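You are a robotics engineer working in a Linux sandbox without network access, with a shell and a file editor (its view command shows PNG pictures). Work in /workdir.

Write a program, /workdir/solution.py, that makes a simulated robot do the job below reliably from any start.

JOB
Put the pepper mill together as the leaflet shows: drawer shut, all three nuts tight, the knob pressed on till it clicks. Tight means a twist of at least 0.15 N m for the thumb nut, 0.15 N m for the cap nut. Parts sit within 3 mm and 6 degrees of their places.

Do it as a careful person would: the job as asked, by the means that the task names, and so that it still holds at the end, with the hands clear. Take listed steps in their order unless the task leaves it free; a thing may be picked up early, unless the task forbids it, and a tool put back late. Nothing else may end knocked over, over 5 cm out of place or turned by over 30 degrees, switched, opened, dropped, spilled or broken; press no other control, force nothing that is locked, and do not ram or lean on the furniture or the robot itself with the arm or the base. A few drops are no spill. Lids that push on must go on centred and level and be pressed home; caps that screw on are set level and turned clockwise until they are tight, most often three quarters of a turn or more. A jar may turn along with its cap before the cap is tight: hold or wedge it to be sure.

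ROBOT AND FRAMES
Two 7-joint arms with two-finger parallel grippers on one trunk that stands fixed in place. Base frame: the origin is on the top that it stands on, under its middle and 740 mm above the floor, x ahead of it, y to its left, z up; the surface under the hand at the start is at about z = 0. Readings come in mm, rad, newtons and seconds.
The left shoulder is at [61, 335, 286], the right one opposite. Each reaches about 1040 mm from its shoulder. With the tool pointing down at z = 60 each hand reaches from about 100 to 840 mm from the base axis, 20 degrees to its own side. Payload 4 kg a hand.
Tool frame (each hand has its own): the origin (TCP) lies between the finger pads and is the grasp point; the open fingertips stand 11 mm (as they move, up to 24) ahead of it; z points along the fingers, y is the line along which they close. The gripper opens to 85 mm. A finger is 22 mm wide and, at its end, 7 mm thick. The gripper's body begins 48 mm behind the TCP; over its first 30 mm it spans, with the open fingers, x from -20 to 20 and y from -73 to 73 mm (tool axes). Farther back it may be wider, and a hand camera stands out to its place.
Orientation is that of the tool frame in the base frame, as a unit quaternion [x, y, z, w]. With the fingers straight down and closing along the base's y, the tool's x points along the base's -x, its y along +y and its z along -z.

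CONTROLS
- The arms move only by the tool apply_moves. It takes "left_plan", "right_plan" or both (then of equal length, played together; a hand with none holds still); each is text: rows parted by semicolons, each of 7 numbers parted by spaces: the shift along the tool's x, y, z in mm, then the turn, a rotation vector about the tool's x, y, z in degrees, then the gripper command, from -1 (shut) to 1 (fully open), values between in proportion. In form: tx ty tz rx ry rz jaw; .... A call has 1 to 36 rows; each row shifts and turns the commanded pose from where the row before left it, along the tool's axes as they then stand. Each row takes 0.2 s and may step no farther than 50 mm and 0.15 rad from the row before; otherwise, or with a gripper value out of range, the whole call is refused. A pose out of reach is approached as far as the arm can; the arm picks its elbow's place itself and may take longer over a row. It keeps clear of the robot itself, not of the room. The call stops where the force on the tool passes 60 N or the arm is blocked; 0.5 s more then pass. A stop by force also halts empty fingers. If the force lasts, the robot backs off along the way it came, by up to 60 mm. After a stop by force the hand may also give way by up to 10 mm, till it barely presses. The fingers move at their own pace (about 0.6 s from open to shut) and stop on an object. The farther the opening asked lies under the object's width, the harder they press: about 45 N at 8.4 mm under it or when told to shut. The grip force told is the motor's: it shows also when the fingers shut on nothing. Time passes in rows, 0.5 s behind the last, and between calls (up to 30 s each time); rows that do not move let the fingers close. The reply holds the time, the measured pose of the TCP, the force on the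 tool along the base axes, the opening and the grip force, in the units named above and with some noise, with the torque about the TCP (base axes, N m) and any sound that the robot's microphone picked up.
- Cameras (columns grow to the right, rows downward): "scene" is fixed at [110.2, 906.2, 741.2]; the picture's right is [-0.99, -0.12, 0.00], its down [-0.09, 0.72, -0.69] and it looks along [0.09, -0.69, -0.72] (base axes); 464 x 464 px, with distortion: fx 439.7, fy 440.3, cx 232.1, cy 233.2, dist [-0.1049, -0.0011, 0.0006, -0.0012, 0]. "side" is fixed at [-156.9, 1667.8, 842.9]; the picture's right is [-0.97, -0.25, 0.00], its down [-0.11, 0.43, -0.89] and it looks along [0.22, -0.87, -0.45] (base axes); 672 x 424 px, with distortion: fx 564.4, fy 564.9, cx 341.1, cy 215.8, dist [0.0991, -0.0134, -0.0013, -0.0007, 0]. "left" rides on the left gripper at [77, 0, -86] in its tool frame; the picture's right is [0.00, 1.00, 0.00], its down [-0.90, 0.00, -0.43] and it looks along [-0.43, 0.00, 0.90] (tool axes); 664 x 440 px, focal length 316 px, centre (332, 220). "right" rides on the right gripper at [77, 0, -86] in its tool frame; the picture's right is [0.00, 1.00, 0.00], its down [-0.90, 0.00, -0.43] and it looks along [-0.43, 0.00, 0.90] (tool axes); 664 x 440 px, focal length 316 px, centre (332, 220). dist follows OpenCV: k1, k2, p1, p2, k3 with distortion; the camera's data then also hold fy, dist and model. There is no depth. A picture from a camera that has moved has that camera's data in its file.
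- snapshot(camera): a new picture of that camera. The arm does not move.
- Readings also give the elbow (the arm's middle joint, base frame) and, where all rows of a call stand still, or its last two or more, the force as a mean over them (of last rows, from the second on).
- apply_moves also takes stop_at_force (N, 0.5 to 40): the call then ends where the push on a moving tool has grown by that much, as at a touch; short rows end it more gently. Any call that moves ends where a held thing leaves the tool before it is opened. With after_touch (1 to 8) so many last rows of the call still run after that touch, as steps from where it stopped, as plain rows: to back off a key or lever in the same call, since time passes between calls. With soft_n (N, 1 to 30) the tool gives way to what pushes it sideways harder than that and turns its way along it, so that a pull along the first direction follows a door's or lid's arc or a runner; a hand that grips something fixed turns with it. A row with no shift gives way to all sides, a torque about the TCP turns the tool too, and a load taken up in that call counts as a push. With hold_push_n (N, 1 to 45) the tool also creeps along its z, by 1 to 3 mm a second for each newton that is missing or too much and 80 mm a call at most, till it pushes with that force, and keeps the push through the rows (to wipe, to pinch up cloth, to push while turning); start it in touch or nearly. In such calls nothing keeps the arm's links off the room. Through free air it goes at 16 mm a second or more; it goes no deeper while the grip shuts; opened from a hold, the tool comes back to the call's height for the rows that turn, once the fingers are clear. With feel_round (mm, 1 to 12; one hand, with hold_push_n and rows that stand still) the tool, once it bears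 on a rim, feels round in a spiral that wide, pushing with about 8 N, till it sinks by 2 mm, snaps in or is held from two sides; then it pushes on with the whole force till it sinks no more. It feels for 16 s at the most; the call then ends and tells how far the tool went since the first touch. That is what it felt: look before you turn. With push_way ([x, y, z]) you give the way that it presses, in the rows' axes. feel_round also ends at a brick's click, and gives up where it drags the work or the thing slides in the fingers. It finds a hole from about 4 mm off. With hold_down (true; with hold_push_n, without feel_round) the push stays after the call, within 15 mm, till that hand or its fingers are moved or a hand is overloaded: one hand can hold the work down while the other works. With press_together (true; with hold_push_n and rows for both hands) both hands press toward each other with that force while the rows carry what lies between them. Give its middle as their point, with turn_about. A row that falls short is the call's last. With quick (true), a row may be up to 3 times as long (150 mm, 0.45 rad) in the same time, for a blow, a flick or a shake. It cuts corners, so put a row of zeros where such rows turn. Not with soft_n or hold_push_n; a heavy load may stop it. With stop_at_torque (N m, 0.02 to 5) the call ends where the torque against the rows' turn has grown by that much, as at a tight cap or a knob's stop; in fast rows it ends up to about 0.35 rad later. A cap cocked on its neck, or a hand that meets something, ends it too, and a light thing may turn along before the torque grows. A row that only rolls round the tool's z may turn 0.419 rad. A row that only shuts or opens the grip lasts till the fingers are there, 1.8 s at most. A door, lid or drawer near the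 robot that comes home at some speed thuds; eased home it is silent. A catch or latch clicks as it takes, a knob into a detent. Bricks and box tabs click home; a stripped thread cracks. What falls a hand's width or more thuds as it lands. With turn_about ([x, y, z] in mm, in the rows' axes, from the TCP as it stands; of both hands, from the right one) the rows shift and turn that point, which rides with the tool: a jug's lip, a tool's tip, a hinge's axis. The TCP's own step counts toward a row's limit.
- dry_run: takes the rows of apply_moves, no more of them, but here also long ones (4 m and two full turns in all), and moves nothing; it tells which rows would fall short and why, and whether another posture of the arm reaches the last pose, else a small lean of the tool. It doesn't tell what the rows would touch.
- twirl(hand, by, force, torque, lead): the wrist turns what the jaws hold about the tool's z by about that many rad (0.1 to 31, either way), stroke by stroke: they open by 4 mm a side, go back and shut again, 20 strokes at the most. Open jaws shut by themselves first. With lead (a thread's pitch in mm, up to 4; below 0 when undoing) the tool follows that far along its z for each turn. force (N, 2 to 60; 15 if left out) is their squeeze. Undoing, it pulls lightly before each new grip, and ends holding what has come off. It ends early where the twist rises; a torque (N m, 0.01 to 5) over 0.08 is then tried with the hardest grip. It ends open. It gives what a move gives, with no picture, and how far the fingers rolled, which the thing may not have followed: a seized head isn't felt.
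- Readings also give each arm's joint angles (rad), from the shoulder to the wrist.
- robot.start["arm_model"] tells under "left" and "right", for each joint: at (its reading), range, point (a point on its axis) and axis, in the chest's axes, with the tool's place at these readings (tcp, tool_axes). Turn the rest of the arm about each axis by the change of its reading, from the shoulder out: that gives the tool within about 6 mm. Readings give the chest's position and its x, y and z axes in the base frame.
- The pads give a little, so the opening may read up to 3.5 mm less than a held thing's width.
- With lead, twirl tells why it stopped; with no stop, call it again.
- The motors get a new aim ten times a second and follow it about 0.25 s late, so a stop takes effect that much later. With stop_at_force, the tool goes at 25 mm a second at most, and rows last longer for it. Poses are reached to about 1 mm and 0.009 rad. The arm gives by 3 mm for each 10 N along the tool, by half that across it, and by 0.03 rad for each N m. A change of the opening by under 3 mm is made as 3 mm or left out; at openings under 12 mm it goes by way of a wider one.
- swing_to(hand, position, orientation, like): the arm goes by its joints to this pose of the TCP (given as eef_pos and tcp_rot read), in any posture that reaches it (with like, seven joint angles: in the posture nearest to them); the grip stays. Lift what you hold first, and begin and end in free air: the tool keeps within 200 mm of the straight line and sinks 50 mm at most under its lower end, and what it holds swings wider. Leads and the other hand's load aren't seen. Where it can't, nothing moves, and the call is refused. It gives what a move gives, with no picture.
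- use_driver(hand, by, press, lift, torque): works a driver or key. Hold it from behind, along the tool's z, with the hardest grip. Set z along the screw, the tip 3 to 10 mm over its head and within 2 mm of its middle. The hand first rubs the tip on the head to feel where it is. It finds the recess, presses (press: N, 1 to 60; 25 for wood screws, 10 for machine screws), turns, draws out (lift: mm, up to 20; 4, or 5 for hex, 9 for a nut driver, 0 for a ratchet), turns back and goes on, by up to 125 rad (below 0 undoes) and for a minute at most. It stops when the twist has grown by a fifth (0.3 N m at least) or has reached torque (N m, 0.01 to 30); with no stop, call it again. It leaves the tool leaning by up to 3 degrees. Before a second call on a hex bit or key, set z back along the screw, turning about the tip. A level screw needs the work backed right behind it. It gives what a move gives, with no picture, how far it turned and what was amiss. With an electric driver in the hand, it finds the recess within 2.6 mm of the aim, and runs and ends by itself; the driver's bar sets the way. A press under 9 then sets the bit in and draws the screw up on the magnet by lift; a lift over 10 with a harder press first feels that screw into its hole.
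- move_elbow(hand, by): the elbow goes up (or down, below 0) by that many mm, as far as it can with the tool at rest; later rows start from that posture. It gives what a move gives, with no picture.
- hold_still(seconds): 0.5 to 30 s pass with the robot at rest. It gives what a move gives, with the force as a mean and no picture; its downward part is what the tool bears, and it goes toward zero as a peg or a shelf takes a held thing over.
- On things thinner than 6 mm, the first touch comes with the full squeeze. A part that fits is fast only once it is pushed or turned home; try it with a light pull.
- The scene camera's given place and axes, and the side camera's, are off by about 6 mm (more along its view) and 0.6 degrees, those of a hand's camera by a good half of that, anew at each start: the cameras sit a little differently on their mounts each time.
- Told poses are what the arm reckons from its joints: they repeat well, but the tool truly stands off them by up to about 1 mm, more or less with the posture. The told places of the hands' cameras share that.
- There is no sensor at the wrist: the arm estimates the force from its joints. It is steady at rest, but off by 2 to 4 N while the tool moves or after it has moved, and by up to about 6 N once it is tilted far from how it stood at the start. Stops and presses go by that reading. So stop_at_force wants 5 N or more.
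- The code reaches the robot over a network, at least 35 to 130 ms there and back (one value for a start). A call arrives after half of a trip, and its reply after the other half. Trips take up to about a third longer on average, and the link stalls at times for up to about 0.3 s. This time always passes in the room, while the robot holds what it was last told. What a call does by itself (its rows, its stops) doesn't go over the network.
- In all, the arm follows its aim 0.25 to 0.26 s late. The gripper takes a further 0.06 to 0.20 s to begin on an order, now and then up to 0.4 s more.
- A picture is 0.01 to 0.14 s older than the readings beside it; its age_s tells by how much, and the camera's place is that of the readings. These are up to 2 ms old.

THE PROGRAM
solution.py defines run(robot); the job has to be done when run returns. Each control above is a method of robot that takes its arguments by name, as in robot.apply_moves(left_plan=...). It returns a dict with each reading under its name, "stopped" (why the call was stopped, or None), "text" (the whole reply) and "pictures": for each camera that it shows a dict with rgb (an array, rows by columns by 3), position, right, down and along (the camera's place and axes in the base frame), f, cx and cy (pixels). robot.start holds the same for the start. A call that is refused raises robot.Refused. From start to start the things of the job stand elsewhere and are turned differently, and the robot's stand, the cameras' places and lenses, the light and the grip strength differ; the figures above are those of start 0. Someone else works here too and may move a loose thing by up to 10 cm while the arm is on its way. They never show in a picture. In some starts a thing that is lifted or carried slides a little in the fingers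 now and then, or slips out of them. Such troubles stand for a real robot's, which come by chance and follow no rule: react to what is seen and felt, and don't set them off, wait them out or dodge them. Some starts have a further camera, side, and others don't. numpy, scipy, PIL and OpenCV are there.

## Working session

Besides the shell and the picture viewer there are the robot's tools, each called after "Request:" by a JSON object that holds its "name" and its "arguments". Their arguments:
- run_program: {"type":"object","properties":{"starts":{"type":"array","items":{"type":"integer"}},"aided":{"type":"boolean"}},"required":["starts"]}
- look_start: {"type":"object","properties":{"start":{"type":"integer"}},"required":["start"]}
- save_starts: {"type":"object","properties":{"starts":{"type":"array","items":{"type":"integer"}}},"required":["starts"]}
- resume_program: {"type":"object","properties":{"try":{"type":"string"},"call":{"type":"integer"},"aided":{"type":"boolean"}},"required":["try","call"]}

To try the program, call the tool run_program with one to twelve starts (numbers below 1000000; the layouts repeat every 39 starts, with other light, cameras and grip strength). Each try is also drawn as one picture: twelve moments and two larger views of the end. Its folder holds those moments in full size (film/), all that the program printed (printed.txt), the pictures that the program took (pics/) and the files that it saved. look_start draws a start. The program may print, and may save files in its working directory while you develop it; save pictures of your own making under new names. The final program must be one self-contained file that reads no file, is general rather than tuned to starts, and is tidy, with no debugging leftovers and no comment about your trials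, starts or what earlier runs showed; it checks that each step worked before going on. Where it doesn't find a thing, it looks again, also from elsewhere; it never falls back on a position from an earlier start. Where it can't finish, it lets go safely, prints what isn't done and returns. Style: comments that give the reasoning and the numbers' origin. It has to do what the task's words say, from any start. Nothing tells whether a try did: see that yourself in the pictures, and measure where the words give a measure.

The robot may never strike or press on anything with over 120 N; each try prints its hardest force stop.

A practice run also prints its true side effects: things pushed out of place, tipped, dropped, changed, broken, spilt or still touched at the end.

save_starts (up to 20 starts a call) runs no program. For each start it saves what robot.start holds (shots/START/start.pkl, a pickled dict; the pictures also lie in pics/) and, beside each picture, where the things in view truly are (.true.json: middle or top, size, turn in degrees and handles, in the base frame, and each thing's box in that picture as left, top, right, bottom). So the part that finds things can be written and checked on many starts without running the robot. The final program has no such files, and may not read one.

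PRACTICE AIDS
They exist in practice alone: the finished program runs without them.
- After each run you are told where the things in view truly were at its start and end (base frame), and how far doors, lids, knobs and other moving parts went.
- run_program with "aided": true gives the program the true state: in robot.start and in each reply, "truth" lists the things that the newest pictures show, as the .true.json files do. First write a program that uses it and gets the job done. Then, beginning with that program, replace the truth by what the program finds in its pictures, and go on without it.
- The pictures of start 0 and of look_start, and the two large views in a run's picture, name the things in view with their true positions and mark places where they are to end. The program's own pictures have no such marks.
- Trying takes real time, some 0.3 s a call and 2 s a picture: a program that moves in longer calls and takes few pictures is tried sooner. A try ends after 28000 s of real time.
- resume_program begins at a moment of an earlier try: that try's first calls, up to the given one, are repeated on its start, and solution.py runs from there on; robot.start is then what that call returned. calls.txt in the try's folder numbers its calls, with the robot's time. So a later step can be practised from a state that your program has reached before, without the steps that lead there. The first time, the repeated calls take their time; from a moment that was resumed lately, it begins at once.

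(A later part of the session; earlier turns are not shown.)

```bash
cd /workdir && wc -l src/*.py dev/*.py && cat src/80_steps.py
```

```text
    84 src/00_head.py
   140 src/10_shape.py
   129 src/15_parts.py
   172 src/20_view.py
   141 src/30_arm.py
   308 src/40_hand.py
   220 src/50_spot.py
   320 src/60_find.py
   228 src/70_handle.py
   462 src/80_steps.py
    44 src/90_run.py
     9 dev/a3.py
    29 dev/ba.py
    53 dev/base0.py
    36 dev/c1.py
    10 dev/c2.py
     9 dev/c3.py
    10 dev/c4.py
    12 dev/crop.py
    24 dev/d1.py
    15 dev/d10.py
    22 dev/d11.py
    21 dev/d12.py
    12 dev/d13.py
    27 dev/d14.py
    30 dev/d15.py
    36 dev/d2.py
    31 dev/d3.py
    28 dev/d4.py
    17 dev/d5.py
    12 dev/d6.py
    16 dev/d7.py
    12 dev/d8.py
    21 dev/d9.py
    33 dev/dims.py
    29 dev/dims2.py
    20 dev/drawlay.py
    13 dev/drops.py
   108 dev/e1.py
    55 dev/e2.py
    93 dev/e20.py
   111 dev/e21.py
    62 dev/e22.py
    11 dev/e23.py
    26 dev/e24.py
    12 dev/e3.py
    18 dev/e4.py
    16 dev/e5.py
     5 dev/e6.py
    11 dev/e7.py
    76 dev/e8.py
    88 dev/fake.py
     8 dev/fakelog.py
    36 dev/k1.py
    20 dev/k2.py
    18 dev/k3.py
     5 dev/k4.py
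    14 dev/k5.py
    13 dev/k6.py
     9 dev/k7.py
     9 dev/k8.py
    20 dev/k9.py
    38 dev/kin0.py
    25 dev/l1.py
    20 dev/l2.py
    13 dev/lay.py
    59 dev/logwrap.py
     7 dev/m1.py
    20 dev/m2.py
    12 dev/m3.py
    10 dev/m4.py
     9 dev/m5.py
    25 dev/m6.py
    24 dev/m7.py
    11 dev/m8.py
    20 dev/m9.py
    13 dev/mont.py
    14 dev/nut.py
    10 dev/pecks.py
    25 dev/replay.py
    47 dev/s1.py
    10 dev/s2.py
    20 dev/s3.py
    15 dev/s4.py
    17 dev/shares.py
     9 dev/show.py
     6 dev/smoke.py
    49 dev/t1.py
    84 dev/t2.py
    41 dev/t3.py
    26 dev/t4.py
    53 dev/t5.py
    64 dev/t6.py
    35 dev/t7.py
    12 dev/tw.py
    69 dev/u.py
    34 dev/why.py
  4625 total


# ----------------------------------------------------------------------------
# Where the mill is built, and how the two hands share it
# ----------------------------------------------------------------------------

DRAWER_OUT = 106.0  # mm from home at which the drawer's back is just clear of the case's foot
CAGE = 26.0         # an opening that leaves the crank's 20 mm end a little play


def drawer_at(room, out, up):
    return room.case.pose @ shift(0, -out, up) @ room.parts["drawer"].goal


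def turning_grip(hand, part, T):
    """The tool's pose round a nut. Strokes go half a turn clockwise, so the wrist starts wound the other way."""
    yaw = heading(T[:3, 3] - hand.arm.shoulder) + 75
    return tool_down(T[:3, 3] + part.tips * Z, yaw) @ shift(z=-tip_ahead(part.holds[0].width))


def sweep(hand, part):
    """The postures of an arm that rolls its hand all round over a nut's place; None if it can't."""
    Q, usable = hand.arm.solve(turning_grip(hand, part, hand.room.case.pose @ part.goal), spare=0.06)
    Q = np.repeat(Q, 25, 0)
    Q[:, 6] = np.linspace(-3, 3, 25)
    mill = [hand.room.case, *hand.room.fitted()]
    return Q if usable[0] and hand.room.clearance(hand, Q, gripper_balls(34), mill).min() > 5 else None


def turners(room, nut):
    """The hands that can turn a nut, the better first. Turning swings the elbow some 200 mm to either side."""
    ranked = []
    for hand in room.hands:
        Q = sweep(hand, nut)
        if Q is not None:
            points = hand.arm.chain(Q[:1])[0][0]
            wall, reach = from_leaflet(points[3], room.leaflet), norm(points[6, :2] - points[0, :2])
            if wall > 250:
                ranked.append((max(350 - wall, 0) + abs(reach - 450) / 2, hand.name, hand))
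    return [hand for *_, hand in sorted(ranked)]


def turner_of(room, nut):
    hands = turners(room, nut)
    if not hands:
        raise Trouble(f"no hand has room to turn the {nut.name}")
    return hands[room.misses // 2 % len(hands)]


def crank_plan(room, first=0.0):
    """Who turns the cap nut, the crank's heading on the case meanwhile, and the other tool's pose on the crank."""
    cap, crank = room.parts["cap nut"], room.parts["crank"]
    grips = [shift(CRANK_REACH) @ turn(Z, aside) @ tool_down((-4, 0, -2), 180, tilt) @ shift(z=-tip_ahead(CAGE))
             for tilt in (80, 72, 88) for aside in (0, 20, -20)]
    ways = list(itertools.product(first + np.arange(-180, 180, 15), grips))
    tools = np.array([room.case.pose @ crank.goal @ turn(Z, yaw) @ grip for yaw, grip in ways])
    plans = []
    for rank, turner in enumerate(turners(room, cap)):
        holder, balls = room.other(turner), gripper_balls(CAGE + 20)
        rated = [holder.rate(tools @ shift(z=-back), balls, [room.case, *room.fitted()]) for back in (0, NEAR)]
        centres, radii = holder.arm.balls(rated[0][0], gripper_balls(CAGE))
        apart = (from_balls(centres, *turner.arm.balls(sweep(turner, cap), gripper_balls(34))) - radii).min(1)
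        gaps = np.min([apart, rated[0][1], rated[1][1]], 0)
        plans += [(5 * min(gap, 15) - abs(yaw - first) - 30 * (yaw != first) - 40 * rank, turner, yaw, grip)
                  for (yaw, grip), gap in zip(ways, gaps) if gap > 4]
    return best(plans)[1:] if plans else None


def in_the_way(room, T):
    """The loose parts in the drawer's lane before that pose of the case, or too close to be taken once it is there."""
    parts = []
    for part in room.resting([room.case]):
        points = carry(inv(T) @ part.pose, part.shape.sparse)
        if (part.name != "drawer" and from_box(points, *LANE).min() < 12
                or T is not room.case.pose and from_box(points, *FOOT).min() < (45 if part.symmetry else 25)):
            parts.append(part)
    return parts


def workable(room, T):
    """Whether every step can be done with the case in that pose."""
    case, drawer = room.case, room.parts["drawer"]
    grasp = fitting_grasps(drawer)[0]
    if room.from_furniture(carry(T, block((-55, 0, 55), (-196, -130, -62, 0, 62), (10, 60)))).min() < 20:
        return False
    with room.supposing({case: T, **dict.fromkeys(in_the_way(room, T))}):
        tools = [drawer_at(room, out, up) @ grasp.tool for out, up in ((DRAWER_OUT, 0), (0, 0), (-DRAWER_OUT, 132))]
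        return (any(np.isfinite(reach_in(hand, drawer, tools, grasp.width, [case])).all() for hand in room.hands)
                and all(turners(room, room.parts[f"thumb nut {k}"]) for k in (1, 2)) and crank_plan(room) is not None)


def berths(room):
    """Poses of the case in which the mill can be built, from the least work to get it there to the most."""
    here = room.case.pose
    places = np.r_[[here[:3, 3]], block(np.arange(150, 520, 30), np.arange(-240, 241, 30), [0])]
    stretch = np.max([np.abs(norm(places[:, :2] - hand.arm.shoulder[:2]) - 480) for hand in room.hands], 0)
    free = room.from_furniture(places)
    usable = (stretch < 195) & (free > 85) & (from_table_edge(room, places) > 50)
    cramped = np.maximum(stretch - 150, 0) / 12 + np.maximum(120 - free, 0) / 20
    options = [(cramped[0] + 4 * len(in_the_way(room, here)), here)] if stretch[0] < 205 else []
    for k, yaw in itertools.product(np.flatnonzero(usable), range(-180, 180, 30)):
        T = standing(*places[k, :2], yaw_of(here) + yaw)
        work = 8 + cramped[k] + norm(places[k] - here[:3, 3]) / 100 + abs(yaw) / 90 + 4 * len(in_the_way(room, T))
        options.append((work + room.whim(1)[0] / 4, T))
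    return (T for _, T in sorted(options, key=lambda option: option[0]) if workable(room, T))


def case_carrier(room, T):
    """A hand and a grip that can take the case where it stands and set it down in that pose."""
    with room.supposing(dict.fromkeys(in_the_way(room, T))):
        for hand, grasp, _ in ranked_grasps(room, room.case):
            if np.isfinite(reach_in(hand, room.case, [T @ grasp.tool], grasp.width)[0]):
                return hand, grasp
    return None


def make_room(room):
    """Brings the case to where both hands can work on it, if it isn't there, and clears the drawer's lane."""
    for _ in range(10):
        if room.berth is None or np.abs(room.berth - room.case.pose)[:3].sum() < 20 \
                and abs(yaw_of(inv(room.berth) @ room.case.pose)) < 10:
            room.berth = next((T for T in berths(room) if T is room.case.pose or case_carrier(room, T)), None)
        if room.berth is None:
            break
        parts = in_the_way(room, room.berth)
        if parts:
            restage(room, parts[room.chance.integers(len(parts))])
        elif room.berth is room.case.pose:
            return
        else:
            T, room.berth = room.berth, None
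            carrier = case_carrier(room, T)
            if carrier:
                take(room, carrier[0], room.case, carrier[1])
                put_down(room, carrier[0], T)
    raise Trouble("no place where the drawer can go into the case")


# ----------------------------------------------------------------------------
# The leaflet's steps. Each can be run again after a miss and goes on from where things stand.
# ----------------------------------------------------------------------------

TWIST = 0.33  # N m: the 0.15 asked for, with a margin for the wrist's reading, which is off by up to 0.15

# Where to try next when a part catches on an edge: rings 0.7 mm apart, which is about the parts' play.
PECKS = [radius * np.array([np.cos(angle), np.sin(angle), 0])
         for radius, count in ((0.7, 5), (1.4, 8), (2.1, 8)) for angle in np.arange(count) * 2 * np.pi / count]


def sight_work(room, hand, place=None):
    """One picture shows both the case and the load, so that the camera's own error drops out between them."""
    view = hand.look(place)
    sits = sight_load(hand, view)
    sight_case(room, view)
    if not sits:
        raise Trouble(f"the {hand.load.name} has slid in the fingers")


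def slide_drawer(room):
    drawer = room.parts["drawer"]
    if drawer.seat is None:
        make_room(room)
        hand = fetch(room, drawer, lambda held: [drawer_at(room, DRAWER_OUT, 0)])

        def at(out, up):
            return drawer_at(room, out, up) @ inv(hand.held)

        hand.go(at(-DRAWER_OUT, 132))  # from before the case its camera sees too little of it
        sight_work(room, hand)
        hand.go(at(DRAWER_OUT, 75))
        # The opening is 7 mm higher than the drawer's body, but its front only just passes under the top.
        if not sight_load(hand, hand.look(at(DRAWER_OUT, 3.5))):
            raise Trouble("the drawer has slid in the fingers")
        hand.line(at(DRAWER_OUT - 3, 3.5))
        if not hand.line(at(60, 3.5), 3, stop_at_force=7):
            hand.line(at(DRAWER_OUT, 3.5), 10)
            room.case.unsure = True
            raise Trouble("the drawer has caught")
        hand.line(at(14, 0.3), 6)
        hand.line(at(-1, 0), 2)
        let_go(hand)
        room.set_seat(drawer, drawer.goal)
        hand.way_out, room.berth = hand.aim[:3, 3] + 60 * Z, None
    shut_drawer(room)


def shut_drawer(room):
    """Looks whether the drawer is home, and if it isn't, pushes it there by its knob."""
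    drawer, mill = room.parts["drawer"], [room.case, *room.fitted()]
    grasp = fitting_grasps(drawer)[0]
    hand = min(room.hands, key=lambda h: reach_in(h, drawer, [drawer.pose @ grasp.tool], grasp.width, mill)[0])
    drawer.done = False
    for _ in range(3):
        hand.go(drawer.pose @ grasp.tool @ shift(z=-60))
        hand.fingers(60)
        view = hand.look()
        sight_case(room, view)
        seat = check_fitted(room, hand, view, drawer, (0.3, 8, 0, 0, 0, 0),
                            [shift(y=-out) @ drawer.goal for out in range(0, 60, 3)])
        room.set_seat(drawer, seat)
        if drawer.goal[1, 3] - seat[1, 3] < 1.2:
            drawer.done = True
            return
        hand.fingers(grasp.width + SPARE)
        hand.line(drawer.pose @ grasp.tool @ shift(z=-55))
        hand.reach(drawer.pose @ grasp.tool, "the drawer's knob")
        hand.fingers(0)
        hand.line(drawer_at(room, -1.5, 0) @ grasp.tool, 2)
        hand.fingers(grasp.width + SPARE)
        room.set_seat(drawer, drawer.goal)
        hand.way_out = hand.aim[:3, 3] + 60 * Z
    raise Trouble("the drawer does not shut")


def lower(hand, goal, within, tries):
    """Lowers the load toward a pose by touch, trying beside where it catches; how high over it that ends."""
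    part, centre, aside, lowest, pecks = hand.load, np.zeros(3), np.zeros(3), np.inf, None
    for count in range(tries):
        # The crank's square has 7 degrees of play, so its tries are also turned a little.
        twist = 4 * ((count + 1) % 3 - 1) if part.name == "crank" else 0
        tool = pose(aside) @ goal @ turn(Z, twist) @ inv(hand.held)
        hand.line(shift(z=hand.aim[2, 3] - tool[2, 3] + (4 if count else -3)) @ tool)
        hand.line(shift(z=-3) @ tool, 1.2, stop_at_force=6)
        if within < hand.tool[2, 3] - tool[2, 3] < part.ledges[-1] - goal[2, 3] - 5:  # past all edges it only rubs
            hand.line(shift(z=-4) @ tool, 1.2, stop_at_force=12)
        height = hand.tool[2, 3] - tool[2, 3]
        if height < within:
            break
        if height < lowest - 0.5:  # on a chamfer or on the next edge: go on round here, first the same way
            onward = 0.3 * unit(aside - centre)
            lowest, centre, pecks = height, aside, itertools.cycle(sorted(PECKS, key=lambda peck: norm(peck - onward)))
        aside = centre + next(pecks)
    return height


def bring(room, part, seat, within=2.5):
    """Fetches a part and lowers it on the mill. seat() is its pose on the case, by the latest picture."""
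    def goals(held):  # a round part is so turned that the fingers close across the line of the posts
        spins = [0] if part.symmetry == 360 else np.array([0, 180]) - (0 if part.symmetry else yaw_of(inv(held)))
        return [room.case.pose @ seat() @ turn(Z, spin) for spin in spins]

    hand = fetch(room, part, goals)
    k = reach_in(hand, part, goals(hand.held) @ inv(hand.held), hand.gripped, [room.case, *room.fitted()]).argmin()

    def at(height):
        T = goals(hand.held)[k]
        return shift(z=height - T[2, 3]) @ T @ inv(hand.held)

    top = max(carry(p.pose, p.shape.hull)[:, 2].max() for p in [room.case, *room.fitted()])
    hand.go(at(top + 20))
    sight_work(room, hand)
    for tries in (8, 24):
        sight_work(room, hand, at(part.ledges[0] + 8))
        height = lower(hand, goals(hand.held)[k], within, tries)
        if height < within:
            return hand, height
        hand.line(shift(z=at(part.ledges[0] + 4)[2, 3] - hand.aim[2, 3]) @ hand.aim, 4)
    raise Trouble(f"the {part.name} catches {height:.0f} mm over its place")


def leave(room, hand, seat):
    """Lets go of a part on the mill and looks whether it stays as it should."""
    part = hand.load
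    let_go(hand, 10)
    room.set_seat(part, seat)
    hand.back_out()
    view = hand.look()
    sight_case(room, view)
    # Its height has been felt, which tells it better than a picture does. The crank's end hangs down.
    droops = (0, 5, 10) if part.name == "crank" else (0,)
    check_fitted(room, hand, view, part, (1, 1, 0.5, 1, 1, 3 * bool(part.symmetry)), [seat @ turn(Y, a) for a in droops])


def on_shaft(room, part, yaw=0.0):
    """A part's place on the case, centred on the shaft's top as that stands; the bridge must meet the posts too."""
    return standing(*room.parts["shaft"].seat[:2, 3] / (2 if part.name == "bridge" else 1), yaw, part.goal[2, 3])


def stack(room, name):
    """The parts that are simply set in or on: ring burr, shaft, hopper, bridge and spacer."""
    part = room.parts[name]

    def seat():
        return on_shaft(room, part) if SHAFT_TOP in part.ledges else part.goal

    if part.seat is None:
        hand, _ = bring(room, part, seat)
        if name == "bridge":  # the crank will lean the shaft toward +x, so the bridge's play is taken up the other way
            hand.line(pose(-1.2 * room.case.pose[:3, 0] + Z) @ hand.aim, 0.6)
        leave(room, hand, seat())
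    part.done = True


def start_nut(room, nut):
    def seat():
        return on_shaft(room, nut) if SHAFT_TOP in nut.ledges else nut.goal

    if nut.seat is None:
        hand, height = bring(room, nut, seat, RUN_DOWN + 1.6)
        leave(room, hand, shift(z=height) @ seat())


def twist_borne(hand):
    """Twists a nut clockwise with the hardest grip; the N m that it bears. The reading's own error drops out."""
    hand.fingers(0)
    hand.line(hand.aim @ turn(Z, 22))
    twisted = hand.reading("wrist_torque")[2]
    hand.fingers(34)
    return twisted - hand.reading("wrist_torque")[2]


def screw_down(room, hand, nut, tight=True):
    """Turns a nut down till it is tight, or else only till it is nearly on its seat."""
    whole, stopped = 2 * np.pi * RUN_DOWN, ""
    for _ in range(12):
        hand.go(turning_grip(hand, nut, nut.pose) @ shift(z=-30))
        hand.fingers(34)
        view, before = hand.look(), room.case.pose
        sight_case(room, view, nut.goal)
        seen = check_fitted(room, hand, view, nut, (0.4, 0.4, 3, 0, 0, 0))
        # The twist is proven by the wrist's reading, by the whole mill turning along on the table (at about
        # 0.45 N m) or by the hardest grip slipping (at 0.3 to 0.4 N m). Even if the wrist doesn't feel that,
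        # it must have slipped once the fingers have rolled four turns more than the thread is long.
        felt = "torque asked" in stopped or "too hard" in stopped or yaw_of(inv(before) @ room.case.pose) < -8
        nut.done = seen[2, 3] - nut.goal[2, 3] < 3 and nut.wound > whole + (8 if felt else 25)
        to_run = whole + (4 if tight else -4.5) - nut.wound
        if nut.done or not tight and to_run < 1:
            return
        hand.reach(turning_grip(hand, nut, nut.pose), f"the {nut.name}")
        if tight and nut.wound > whole - 3 and twist_borne(hand) > 0.21:
            nut.done = True
            return
        # While the nut runs freely, a lighter grip drags the case about less.
        force, by = (30, min(to_run, 31)) if to_run > 1 else (60, 5.5)
        reply = hand.call("twirl", hand=hand.name, by=float(by), force=force, torque=TWIST, lead=1.0)
        hand.aim, hand.asked, stopped = hand.tool, hand.opening, reply["stopped"] or ""
        nut.wound += reply["fingers rolled"]
        left = max(whole - nut.wound, 0) / (2 * np.pi)
        room.set_seat(nut, shift(z=nut.goal[2, 3] + left - nut.seat[2, 3]) @ nut.seat)
    raise Trouble(f"the {nut.name} does not get tight")


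def thumb_nuts(room):
    """The bridge rocks on the hopper's rim, so the first nut is only drawn tight when the second is down too."""
    first, second = room.parts["thumb nut 1"], room.parts["thumb nut 2"]
    for nut, tight in ((first, False), (second, True), (first, True)):
        if not nut.done:
            start_nut(room, nut)
            screw_down(room, turner_of(room, nut), nut, tight)


def set_square(room, hand, yaw):
    """Feels for the flats of the shaft's square and turns them to that heading on the case."""
    def at(angle, back=0.0):
        place = carry(room.parts["shaft"].pose, (0, 0, SQUARE_FOOT + 2.5 - SHAFT_FOOT))
        return tool_down(place, angle) @ shift(z=-tip_ahead(8) - back)

    middle = angle = heading(room.case.pose[:3, 3] - hand.arm.shoulder)
    guesses, misfit = middle + np.arange(-45, 45), np.zeros(90)
    hand.go(at(angle, NEAR))
    hand.fingers(20)
    sight_case(room, hand.look())
    for _ in range(8):
        hand.reach(at(angle), "the shaft")
        hand.fingers(0)
        if hand.opening < 7.5:  # across the flats, within 4 degrees
            hand.line(at(angle + wrap(yaw_of(room.case.pose) + yaw - angle, 90)))
            return hand.fingers(20)
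        off = np.radians(guesses - angle)
        misfit = misfit / 2 + (7 * (np.abs(np.cos(off)) + np.abs(np.sin(off))) - hand.opening) ** 2
        angle = guesses[misfit.argmin()]
        hand.fingers(20)
    raise Trouble("the flats of the shaft's square are not to be felt")


def planned(room, first=0.0):
    plan = crank_plan(room, first)
    if plan is None:
        raise Trouble("the hands have no room to hold the crank and turn the cap nut")
    return plan


def fit_crank(room):
    crank = room.parts["crank"]
    if crank.seat is None:
        hand, yaw, _ = planned(room)
        set_square(room, hand, yaw)
        leave(room, bring(room, crank, lambda: on_shaft(room, crank, yaw))[0], on_shaft(room, crank, yaw))
    crank.done = True


def turn_crank(room, hand, yaw):
    """Turns the crank by its hub to a heading on the case; returns the place of its pin there."""
    crank = room.parts["crank"]
    pin = (CRANK_REACH, 0, crank.shape.high[2] - 2)
    for _ in range(7):
        view = look_down(room, hand, carry(crank.seat, pin))
        sight_crank(room, view)
        # Rolling by rows swings the elbow out, so the way is made in parts, each about the arm's own bearing.
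        now, bearing = yaw_of(crank.seat), heading(crank.pose[:3, 3] - hand.arm.shoulder)
        by = np.clip(wrap(yaw - now), -70, 70)
        if abs(by) < 2:
            return sight_tip(room, view, carry(crank.seat, pin))
        grasp = min(fitting_grasps(crank), key=lambda g: abs(wrap(yaw_of(crank.pose @ g.tool) + by / 2 - bearing)))
        hand.go(crank.pose @ grasp.tool @ shift(z=-NEAR - 10))
        hand.reach(crank.pose @ grasp.tool, "the crank")
        hand.fingers(grasp.width - 4)
        room.set_seat(crank, crank_at(now + by))
        hand.line(crank.pose @ grasp.tool)
        hand.fingers(40)
    raise Trouble("the crank does not turn")


def fit_cap(room):
    """The shaft would turn along with the cap nut, so the other hand's fingers stand round the crank's end."""
    cap, crank = room.parts["cap nut"], room.parts["crank"]
    if cap.done:
        return
    if cap.seat is None:  # under the crank's weight the shaft has leant over
        view = look_down(room, turner_of(room, cap), SHAFT_TOP * Z)
        sight_crank(room, view)
        room.set_seat(room.parts["shaft"], shift(*sight_tip(room, view, SQUARE_TOP * Z)[:2], SHAFT_FOOT))
        start_nut(room, cap)
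    turner, yaw, grip = planned(room, yaw_of(crank.seat))
    turn_crank(room, turner, yaw)
    holder = room.other(turner)
    holder.go(crank.pose @ grip @ shift(z=-NEAR))
    holder.fingers(CAGE + 20)
    holder.reach(crank.pose @ grip, "the crank's end")
    holder.fingers(CAGE)
    holder.steadying = True
    try:
        screw_down(room, turner, cap)
    finally:
        holder.steadying = False
        holder.fingers(CAGE + 20)
        turner.park(holder.joints[None])
        holder.back_out()


def fit_knob(room):
    """The crank is first laid along the bridge, as the leaflet draws it."""
    knob, cap = room.parts["knob"], room.parts["cap nut"]
    if knob.seat is None:
        seat, room.heard = shift(*turn_crank(room, turner_of(room, cap), 0.0)[:2], SQUARE_TOP), ""
        hand, height = bring(room, knob, lambda: seat, 10)
        leave(room, hand, shift(z=height) @ seat)
    # Along the knob's sides the pads would slide, so the shut fingertips press on its top.
    for force in (28, 38):  # push fits take 24 N at the most
        if "snap" not in room.heard:
            hand = min(turners(room, cap) or room.hands, key=lambda h: h.parked)
            top = np.r_[knob.pose[:2, 3], SQUARE_TOP + knob.shape.high[2]]
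            tool = tool_down(top, heading(top - hand.arm.shoulder)) @ shift(z=-tip_ahead(0))
            hand.go(tool @ shift(z=-NEAR))
            hand.fingers(0)
            hand.line(tool @ shift(z=-12), 10)
            hand.line(tool @ shift(z=force / 2), 1, stop_at_force=force)  # the arm gives 3 mm for 10 N
            hand.back_out()
    if "snap" not in room.heard:
        raise Trouble("the knob has not clicked")
    room.set_seat(knob, shift(*knob.seat[:2, 3], SQUARE_TOP))
    knob.done = True
```

```bash
cd /workdir && cat dev/fake.py dev/fakelog.py dev/t6.py dev/t7.py dev/logwrap.py
```

```text
# kinematic stand-in for the robot with a toy world, to catch plain errors before a real try
import sys,os,pickle,time,traceback,numpy as np
sys.path.insert(0,'/workdir/dev')
from u import *
S=load();
NM={'case':'mill case','drawer':'mill drawer','shaft':'burr shaft','bridge':'bridge bar','spacer':'spacer sleeve','knob':'wooden knob'}
class Fake:
    class Refused(Exception): pass
    def __init__(s,k,events=()):
        s.start=start(k);s.st=dict(s.start);s.st['stopped']=None;s.tr=truth(k);s.log=[];s.n=0;s.events=list(events);s.rng=np.random.default_rng(k)
        s.arm={h:S.Arm(s.start['arm_model'][h],np.array(s.start['chest position'])) for h in S.HANDS}
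        s.room=S.Room(s);s.W={};s.hold={h:None for h in S.HANDS};s.snaps=0;s.worst=(99,)
        for p in s.room.parts.values():
            t=[t for t in s.tr if t['name']==NM.get(p.name,p.name.rstrip(' 12'))][p.name.endswith('2')]
            s.W[p]=S.standing(*t['centre'][:2],t['yaw'])@S.shift(*-p.shape.middle[:2])
        t=[t for t in s.tr if t['name']=='leaflet'][0];s.leaflet=S.standing(*t['centre'][:2],t['yaw']+90)@S.shift(-96.5)
        s.Tt={h:S.pose(s.st[h+'_eef_pos'],S.Rotation.from_quat(s.st[h+'_tcp_rot']).as_matrix()) for h in S.HANDS}
    def set(s,h,T,dt,q=None):
        s.st=dict(s.st);s.Tt[h]=T;s.st[h+'_eef_pos']=T[:3,3].round(1).tolist();s.st[h+'_tcp_rot']=S.Rotation.from_matrix(T[:3,:3]).as_quat()
        if q is None:
            q=np.array(s.st[h+'_joint angles'],float)
            for i in range(3):
                P,A,N=(c[0] for c in s.arm[h].chain(q[None]));J=np.c_[np.cross(A,N[:3,3]-P),300*A].T
                q=q+np.linalg.pinv(J)@np.r_[T[:3,3]-N[:3,3],300*S.Rotation.from_matrix(T[:3,:3]@N[:3,:3].T).as_rotvec()]
        s.st[h+'_joint angles']=q;s.st['time_s']+=dt;s.st['text']='';s.st['stopped']=None
        c,r=s.arm[h].balls(np.array(q)[None],S.gripper_balls(s.st[h+'_width']));g=(S.from_leaflet(c,s.leaflet)-r).min()
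        if g<s.worst[0]: s.worst=(round(g),s.n)
        if s.hold[h]: s.W[s.hold[h][0]]=T@s.hold[h][1]
        return s.st
    def swing_to(s,hand,position,orientation,like):
        s.n+=1
        s.set(hand,S.pose(position,S.Rotation.from_quat(orientation).as_matrix()),.8+2.9*np.abs(np.array(like)-s.st[hand+'_joint angles']).max(),like)
        for e in s.events[:]:
            if e(s,hand): s.events.remove(e)
        return s.st
    def apply_moves(s,**k):
        s.n+=1;h='left' if 'left_plan' in k else 'right';T=s.Tt[h];rows=[np.array(r.split(),float) for r in k[h+'_plan'].split(';')];s.st['time_s']+=.65
        for r in rows:
            assert S.norm(r[:3])<=50 and S.norm(r[3:6])<=8.6
            T=T@S.nudge(np.r_[r[:3],np.radians(r[3:6])]);s.set(h,T,.2)
            if s.hold[h] and 'stop_at_force' in k and r[2]>.5:
                p=s.hold[h][0];rel=S.inv(s.W[s.room.case])@s.W[p];z=p.goal[2,3]+6*('nut' in p.name) if S.norm(rel[:2,3])<72 and p.name!='case' else S.on_table(p,s.W[p])[2,3]
                if s.W[p][2,3]<=z: T=S.shift(z=z-s.W[p][2,3])@T;s.set(h,T,0);s.st['stopped']='force';break
        w=(r[6]+1)*42.5
        if k.get('stop_at_force',0)>20: s.st['text']='heard: snap'
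        if s.hold[h] and w>s.st[h+'_width']+1:
            p=s.hold[h][0];s.hold[h]=None
            if S.carry(s.W[p],p.shape.hull)[:,2].min()<4 and 10<S.lean(s.W[p])<80 and not any(abs(r.tipped-S.lean(s.W[p]))<3 for r in p.rests): s.W[p]=S.standing(*s.W[p][:2,3],S.yaw_of(s.W[p]))
        if s.hold[h]: return s.st
        if w<s.st[h+'_width']-1 and (w<1 or abs(w-18)<.1):
            c=S.carry(T,(0,0,17));best=min(((S.norm(S.carry(s.W[p],o.point)-c)+(0 if o.across is None else 20-20*abs(T[:3,1]@s.W[p][:3,:3]@o.across)),o.width,p) for p in s.W for o in p.holds),key=lambda x:x[0])
            sh=s.room.parts['shaft']
            if S.norm(S.carry(s.W[sh],(0,0,80))-c)<3 and s.room.parts['crank'].seat is None:
                a=np.radians(S.yaw_of(T)-S.yaw_of(s.W[sh]));best=(0,7*(abs(np.cos(a))+abs(np.sin(a))),sh)
            if best[0]<14: w=best[1];s.hold[h]=(best[2],S.inv(T)@s.W[best[2]]);s.log.append(best[2].name[:4]+h[0].upper()+(str(round(180-S.lean(T))) if S.lean(T)<175 else ''))
        s.st['time_s']+=.4*(abs(w-s.st[h+'_width'])>1);s.st[h+'_width']=w;return s.st
    def twirl(s,hand,by,**k):
        s.n+=1;p=min((p for p in s.W if 'nut' in p.name),key=lambda p:S.norm(s.W[p][:3,3]-s.Tt[hand][:3,3]))
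        left=s.W[p][2,3]-p.goal[2,3];d=min(by/6.283,2.2,left);s.W[p]=S.shift(z=-d)@s.W[p];s.set(hand,S.shift(z=-d)@s.Tt[hand],27*d+5)
        s.st['stopped']='the twist at the wrist rose to the torque asked for' if d==left else None;s.st['fingers rolled']=d*6.283;s.st[hand+'_width']=33;return s.st
    def hold_still(s,seconds): return s.st
    def snapshot(s,camera):
        s.snaps+=1;return dict(pictures={camera:dict(rgb=np.zeros((44,66,3),np.uint8))})
F=[None]
def fit(shape,T,views,freedom,reaches=None,others=(),only=None,axes=None):
    f=F[0];p=min((p for p in f.W if p.shape is shape),key=lambda p:S.norm(f.W[p][:3,3]-T[:3,3]));W=f.W[p]
    if p.symmetry==0: W=W@S.turn(S.Z,S.yaw_of(S.inv(W)@T))
    if p.symmetry==180 and abs(S.yaw_of(S.inv(W)@T))>90: W=W@S.turn(S.Z,180)
    return (W,.9) if S.norm(W[:3,3]-T[:3,3])<12 and abs(S.yaw_of(S.inv(W)@T))<12 else (T,.1)
def spot(room,view):
    f=F[0]
    for p in [p for p in room.parts.values() if p.seat is None and all(h.load is not p for h in room.hands)]:
        c=S.carry(f.W[p],p.shape.middle)[None];e=view.camera[:3,3]
        if view.shows(view.pixels(c))[0] and S.norm(c-e)[0]<620 and room.from_furniture(np.linspace(c[0],e,20)[1:]).min()>0 and (not p.found or S.norm(p.pose[:3,3]-f.W[p][:3,3])>5): p.pose,p.found,p.seen_from=f.W[p],True,400
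    return []
def settle_case(room): S.look_aslant(room,room.case,S.yaw_of(room.case.pose)+np.add.outer([90,270],[-28,-12,12,28]).ravel());room.case.pose=F[0].W[room.case]
S.sight_tip=lambda room,view,near:np.array(near,float);S.settle_case=settle_case;S.table_tone=lambda v:0
S.fit=fit;S.spot=spot;S.find_leaflet=lambda room,views:F[0].leaflet;S.fit_mount=lambda sh,T,v,r:(F[0].W[F[0].room.case],[1]*4)
def go(k,events=()):
    F[0]=f=Fake(k,events);t0=time.process_time();S.print=lambda *a:f.log.append('['+' '.join(map(str,a))+']')
    R=S.Room;S.Room=lambda r:f.room
    try: S.run(f)
    except Exception: traceback.print_exc()
    S.Room=R;C=f.W[f.room.case]
    err=max(S.norm((S.inv(C@p.goal)@f.W[p])[:3,3]) for p in f.W)
    print(k,'err %.1f'%err,'t%d'%f.st['time_s'],'calls',f.n,'snaps',f.snaps,'cpu %d'%(time.process_time()-t0),'wall',f.worst,' '.join(f.log)[:700],flush=True);return f
if __name__=='__main__':
    for k in sys.argv[1:]: go(int(k))
# the logging build against the toy world
import sys,os;sys.path.insert(0,'/workdir/dev')
import fake;from fake import *
os.makedirs('/tmp/fl',exist_ok=True);os.chdir('/tmp/fl')
exec(''.join(open('/workdir/dev/'+f).read() for f in ['logwrap.py']+sys.argv[2:]),S.__dict__)
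k=int(sys.argv[1]);R=S.Room;S.Room=S._Room;F[0]=f=Fake(k);S.Room=R
def mk(r): f.room.robot=r;return f.room
S._Room=mk;S.run(f);print(f.st['time_s'],[p.name for p in f.W if not p.done])
# logging only: the truth is written beside what the program saw, and never used
SH=[]
_fit=fit
def fit(*a,**k):
    r=_fit(*a,**k);SH.append(round(r[1],2));return r
_sl,_sc,_sd,_sf,_fm,_sp,_se,_sec=sight_loose,sight_case,sight_load,sight_fitted,fit_mount,spot,settle,settle_case
def tyaw(p):
    t=truth_of(p);return round(wrap(yaw_of(p.pose)-t['yaw'],p.symmetry)) if t and p.symmetry else 0
def spot(room,view):
    was={p:(p.found,p.pose) for p in room.parts.values()};r=_sp(room,view);new=[]
    for p in r:
        if not was[p][0] or norm((was[p][1]-p.pose)[:3,3])>8:
            d,tilt=off_truth(p,p.pose);new.append(p.name+('*' if was[p][0] else ''))
            if norm(d)>20 or tilt is None and LOG[0].truth or abs(tyaw(p))>15 and p.name!='case': note('BAD spot',p.name,d,tilt,tyaw(p))
    if new: note('spot',*new)
    return r
def settle(room,p):
    SH.clear()
    try: _se(room,p)
    finally: note('SETTLE',p.name,max(SH+[0]),'lean',round(lean(p.pose)),*off_truth(p,p.pose))
def settle_case(room):
    SH.clear()
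    try: _sec(room)
    finally: note('front' if abs(tyaw(room.case))<10 else 'BAD front',SH,tyaw(room.case))
def fit_mount(sh,T,views,r):
    T,s=_fm(sh,T,views,r);note('calib',six(inv(MOUNT)@views[0].mounts[views[0].hand]),six(T),np.array(s));return T,s
def sight_loose(room,view,part):
    try: return _sl(room,view,part)
    finally: note('loose',part.name,SH[-1:],*off_truth(part,part.pose))
def sight_case(room,view,*a):
    SH.clear();T=room.case.pose
    try: _sc(room,view,*a)
    finally: s=room.parts['shaft'].seat;note('case',SH[:3],'moved',six(inv(T)@room.case.pose)[[0,1,5]],off_truth(room.case,room.case.pose)[0],'' if s is None else s[:2,3])
def sight_load(hand,view):
    SH.clear();H=hand.held;ok=_sd(hand,view);d,tilt=off_truth(hand.load,view.tool@H)
    note('load',hand.load.name,ok,SH[0],max(SH[1:]),six(hand.held)[:3]-six(H)[:3],six(inv(H)@hand.held)[3:],'before',d,tilt,'after',off_truth(hand.load,view.tool@hand.held)[0])
    return ok
def sight_fitted(room,view,part,*a):
    SH.clear();r=_sf(room,view,part,*a);d,tilt=off_truth(part,part.pose)
    note('fitted',part.name,max(SH),None if r is None else six(inv(part.seat)@r),'true off',-d,tilt)
    return r
class Cap(BaseException): pass
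_call=Hand.call
CAP=2200
def call(self,control,**k):
    if self.room.readings['time_s']-self.room.robot.start['time_s']>CAP: raise Cap()
    return _call(self,control,**k)
Hand.call=call
def main(L):
    try: _run(L)
    except Cap: _print('time cap');note('PRINT time cap')
_scr=sight_crank
def sight_crank(room,view):
    SH.clear();_scr(room,view);c=room.parts['crank'];note('crank',max(SH),yaw_of(c.seat),tyaw(c),(truth_of(c) or {}).get('tilt'))
_st=sight_tip
def sight_tip(room,view,near):
    r=_st(room,view,near);note('tip',r,'off',r-near);return r
_tb=twist_borne
def twist_borne(hand):
    r=_tb(hand);note('twist',r);return r
_sdn=screw_down
def screw_down(room,hand,nut,tight=True):
    _sdn(room,hand,nut,tight)
    if not tight: hand.reach(turning_grip(hand,nut,nut.pose),'');note('loose twist',_tb(hand))
# practice only: tips parts over on purpose, to try the handling of fallen parts
DROPS={41:['ring burr','cap nut','shaft','thumb nut 1','hopper','crank'],42:['knob','spacer','bridge','hopper','cap nut','drawer'],
       44:['thumb nut 2','crank','knob','ring burr','shaft','spacer'],46:['hopper','shaft','cap nut','bridge','knob','thumb nut 1'],
       48:['crank','thumb nut 1','ring burr','spacer','drawer','knob'],49:['cap nut','knob','hopper','crank','thumb nut 2','ring burr']}
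def topple(room,part,state):
    if not state:
        for hand,grasp,tilt in ranked_grasps(room,part):
            if tilt==0: break
        take(room,hand,part,grasp)
        P=(hand.aim@hand.held)[:3,3]
        grid=block(np.arange(50,700,25),np.arange(-600,601,25),[5])
        sc=np.minimum(np.minimum(elbow_room(room,part,grid),from_table_edge(room,grid)+20),90)-norm(grid-P)/15
        for g in grid[np.argsort(-sc)[:30]]:
            tools=[tool_down((*g[:2],70+1.3*part.shape.radius),y,t) for t in room.chance.permutation([55,70,85]) for y in range(0,360,30)]
            Q,gaps=hand.rate(tools,hand.carried())
            if gaps.max()>15: break
        k=np.flatnonzero(gaps>15)[0]
        hand.go(tools[k]);state.append(1);note('DROP',part.name)
        hand.fingers(hand.gripped+12);hand.fingers(0);hand.check_load()
    for _ in range(4):
        if lean(part.pose)<20: return note('DROP done',part.name,*off_truth(part,part.pose))
        restage(room,part)
    raise Trouble('still lying')
_build=build
def build(room):
    k=int(os.getcwd().split('start')[-1]) if 'start' in os.getcwd() else 41
    if k not in DROPS: return _build(room)
    attempt(room,first_look,tries=2);attempt(room,calibrate)
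    for name in DROPS[k]:
        p=room.parts[name]
        try: attempt(room,topple,p,[],tries=5)
        except Stuck as e:
            print(e);del room.parts[name]
            for h in room.hands:
                if h.load: raise

import pickle, time, os, traceback
class LogRobot:
    def __init__(s, robot):
        s.r=robot; s.start=dict(robot.start); s.Refused=robot.Refused; s.n=0; s.f=open('log.txt','w',buffering=1); s.pics=[]; s.room=None
        if 'arm_model' not in s.start: s.start['arm_model']=pickle.load(open('/workdir/shots/0/start.pkl','rb'))['arm_model']
        s.st=s.start; s.truth=s.start.get('truth'); s.t0=time.time(); os.makedirs('v',exist_ok=True)
    def note(s,*a): s.f.write('   # '+' '.join(str(np.round(x,2).tolist()) if isinstance(x,(np.ndarray,float,np.floating)) else str(x) for x in a)+'\n')
    def __getattr__(s,name):
        def f(**k):
            try: r=getattr(s.r,name)(**k)
            except s.Refused as e: s.note('REFUSED',name,e); raise
            s.n+=1
            if r.get('truth'): s.truth=r['truth']
            if name=='snapshot':
                h=k['camera'];P=dict(r['pictures'][h]);P.update(hand=h,truth=r.get('truth'),opening=s.st.get(h+'_width'),n=s.n,state={a:b for a,b in s.st.items() if a not in('pictures','text','truth','arm_model')})
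                if s.room:
                    P['mounts']={a:b.copy() for a,b in s.room.mounts.items()};P['leaflet']=s.room.leaflet
                    P['parts']={p.name:(p.pose,p.found,p.seat) for p in s.room.parts.values()};P['stack']=[f.name for f in traceback.extract_stack()[:-2] if f.name in globals()][2:];P['target']=target();P['loads']={x.name:(x.load.name,x.held) for x in s.room.hands if x.load}
                pickle.dump(P,open('v/%04d.pkl'%s.n,'wb'));s.f.write('%d snap %s\n'%(s.n,h));return r
            s.st=r;h=k.get('hand') or ('left' if 'left_plan' in k else 'right')
            ex=[l for l in r['text'].split('\n') if not l.startswith(('time_s','left_','right_','chest','left joints','right joints','hardest','stops so'))]
            o={a:(round(b,2) if isinstance(b,float) else b) for a,b in k.items() if a not in('hand','left_plan','right_plan','position','orientation','like')}
            R=Rotation.from_quat(r[h+'_tcp_rot']).as_matrix();q=r[h+'_joint angles']
            s.f.write('%d %.0fs %s %s %s%s yaw%.1f tilt%.1f F%s Tz%.2f w%.1f q3=%.2f q7=%.2f %s\n'%(s.n,r['time_s'],name[:5],h[0],o or '',r[h+'_eef_pos'],np.degrees(np.arctan2(R[1,0],R[0,0])),np.degrees(np.arccos(min(1,-R[2,2]))),r[h+'_ft_force'],r[h+'_wrist_torque'][2],r[h+'_width'],q[2],q[6],' | '.join(ex) and '!! '+' | '.join(ex)))
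            return r
        return f
LOG=[None]
def note(*a):
    if LOG[0]: LOG[0].note(*a)
def six(T): return np.r_[T[:3,3],np.degrees(Rotation.from_matrix(T[:3,:3]).as_euler('xyz'))]
def true_pose(t,part): return standing(*t['centre'][:2],t['yaw'],t['foot_top_z'][0])@shift(*-part.shape.middle[:2])
NM={'case':'mill case','drawer':'mill drawer','shaft':'burr shaft','bridge':'bridge bar','spacer':'spacer sleeve','knob':'wooden knob'}
def truth_of(part,near=None):
    c=[t for t in LOG[0].truth or [] if t['name']==NM.get(part.name,part.name.rstrip(' 12'))]
    near=part.pose if near is None else near
    return min(c,key=lambda t:0 if near is None else norm(np.array(t['centre'])-carry(near,part.shape.middle))) if c else None
def off_truth(part,T):
    t=truth_of(part,T)
    return (np.round(carry(T,part.shape.middle)-t['centre'],1),t['tilt']) if t else (np.zeros(3),None)
def target():
    import sys;f=sys._getframe()
    while f:
        for k in('part','nut'):
            if isinstance(f.f_locals.get(k),Part): return f.f_locals[k].name
        f=f.f_back
_Room,_run,_print,_attempt=Room,run,print,attempt
def Room(r): r.room=_Room(r);return r.room
NP=[0]
def print(*a):
    note('PRINT',*a);NP[0]+=1
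    if NP[0]<4 or 'Not done' in str(a[0]): _print(*a)
def attempt(room,step,*a,**k): note('=====',step.__name__,*[getattr(x,'name',x) for x in a]);return _attempt(room,step,*a,**k)
def main(L): _run(L)
def run(robot):
    LOG[0]=L=LogRobot(robot)
    try: main(L)
    except Exception: L.note(traceback.format_exc());print(traceback.format_exc()[-300:])
    L.note('real',time.time()-L.t0,'cpu',time.process_time())
```

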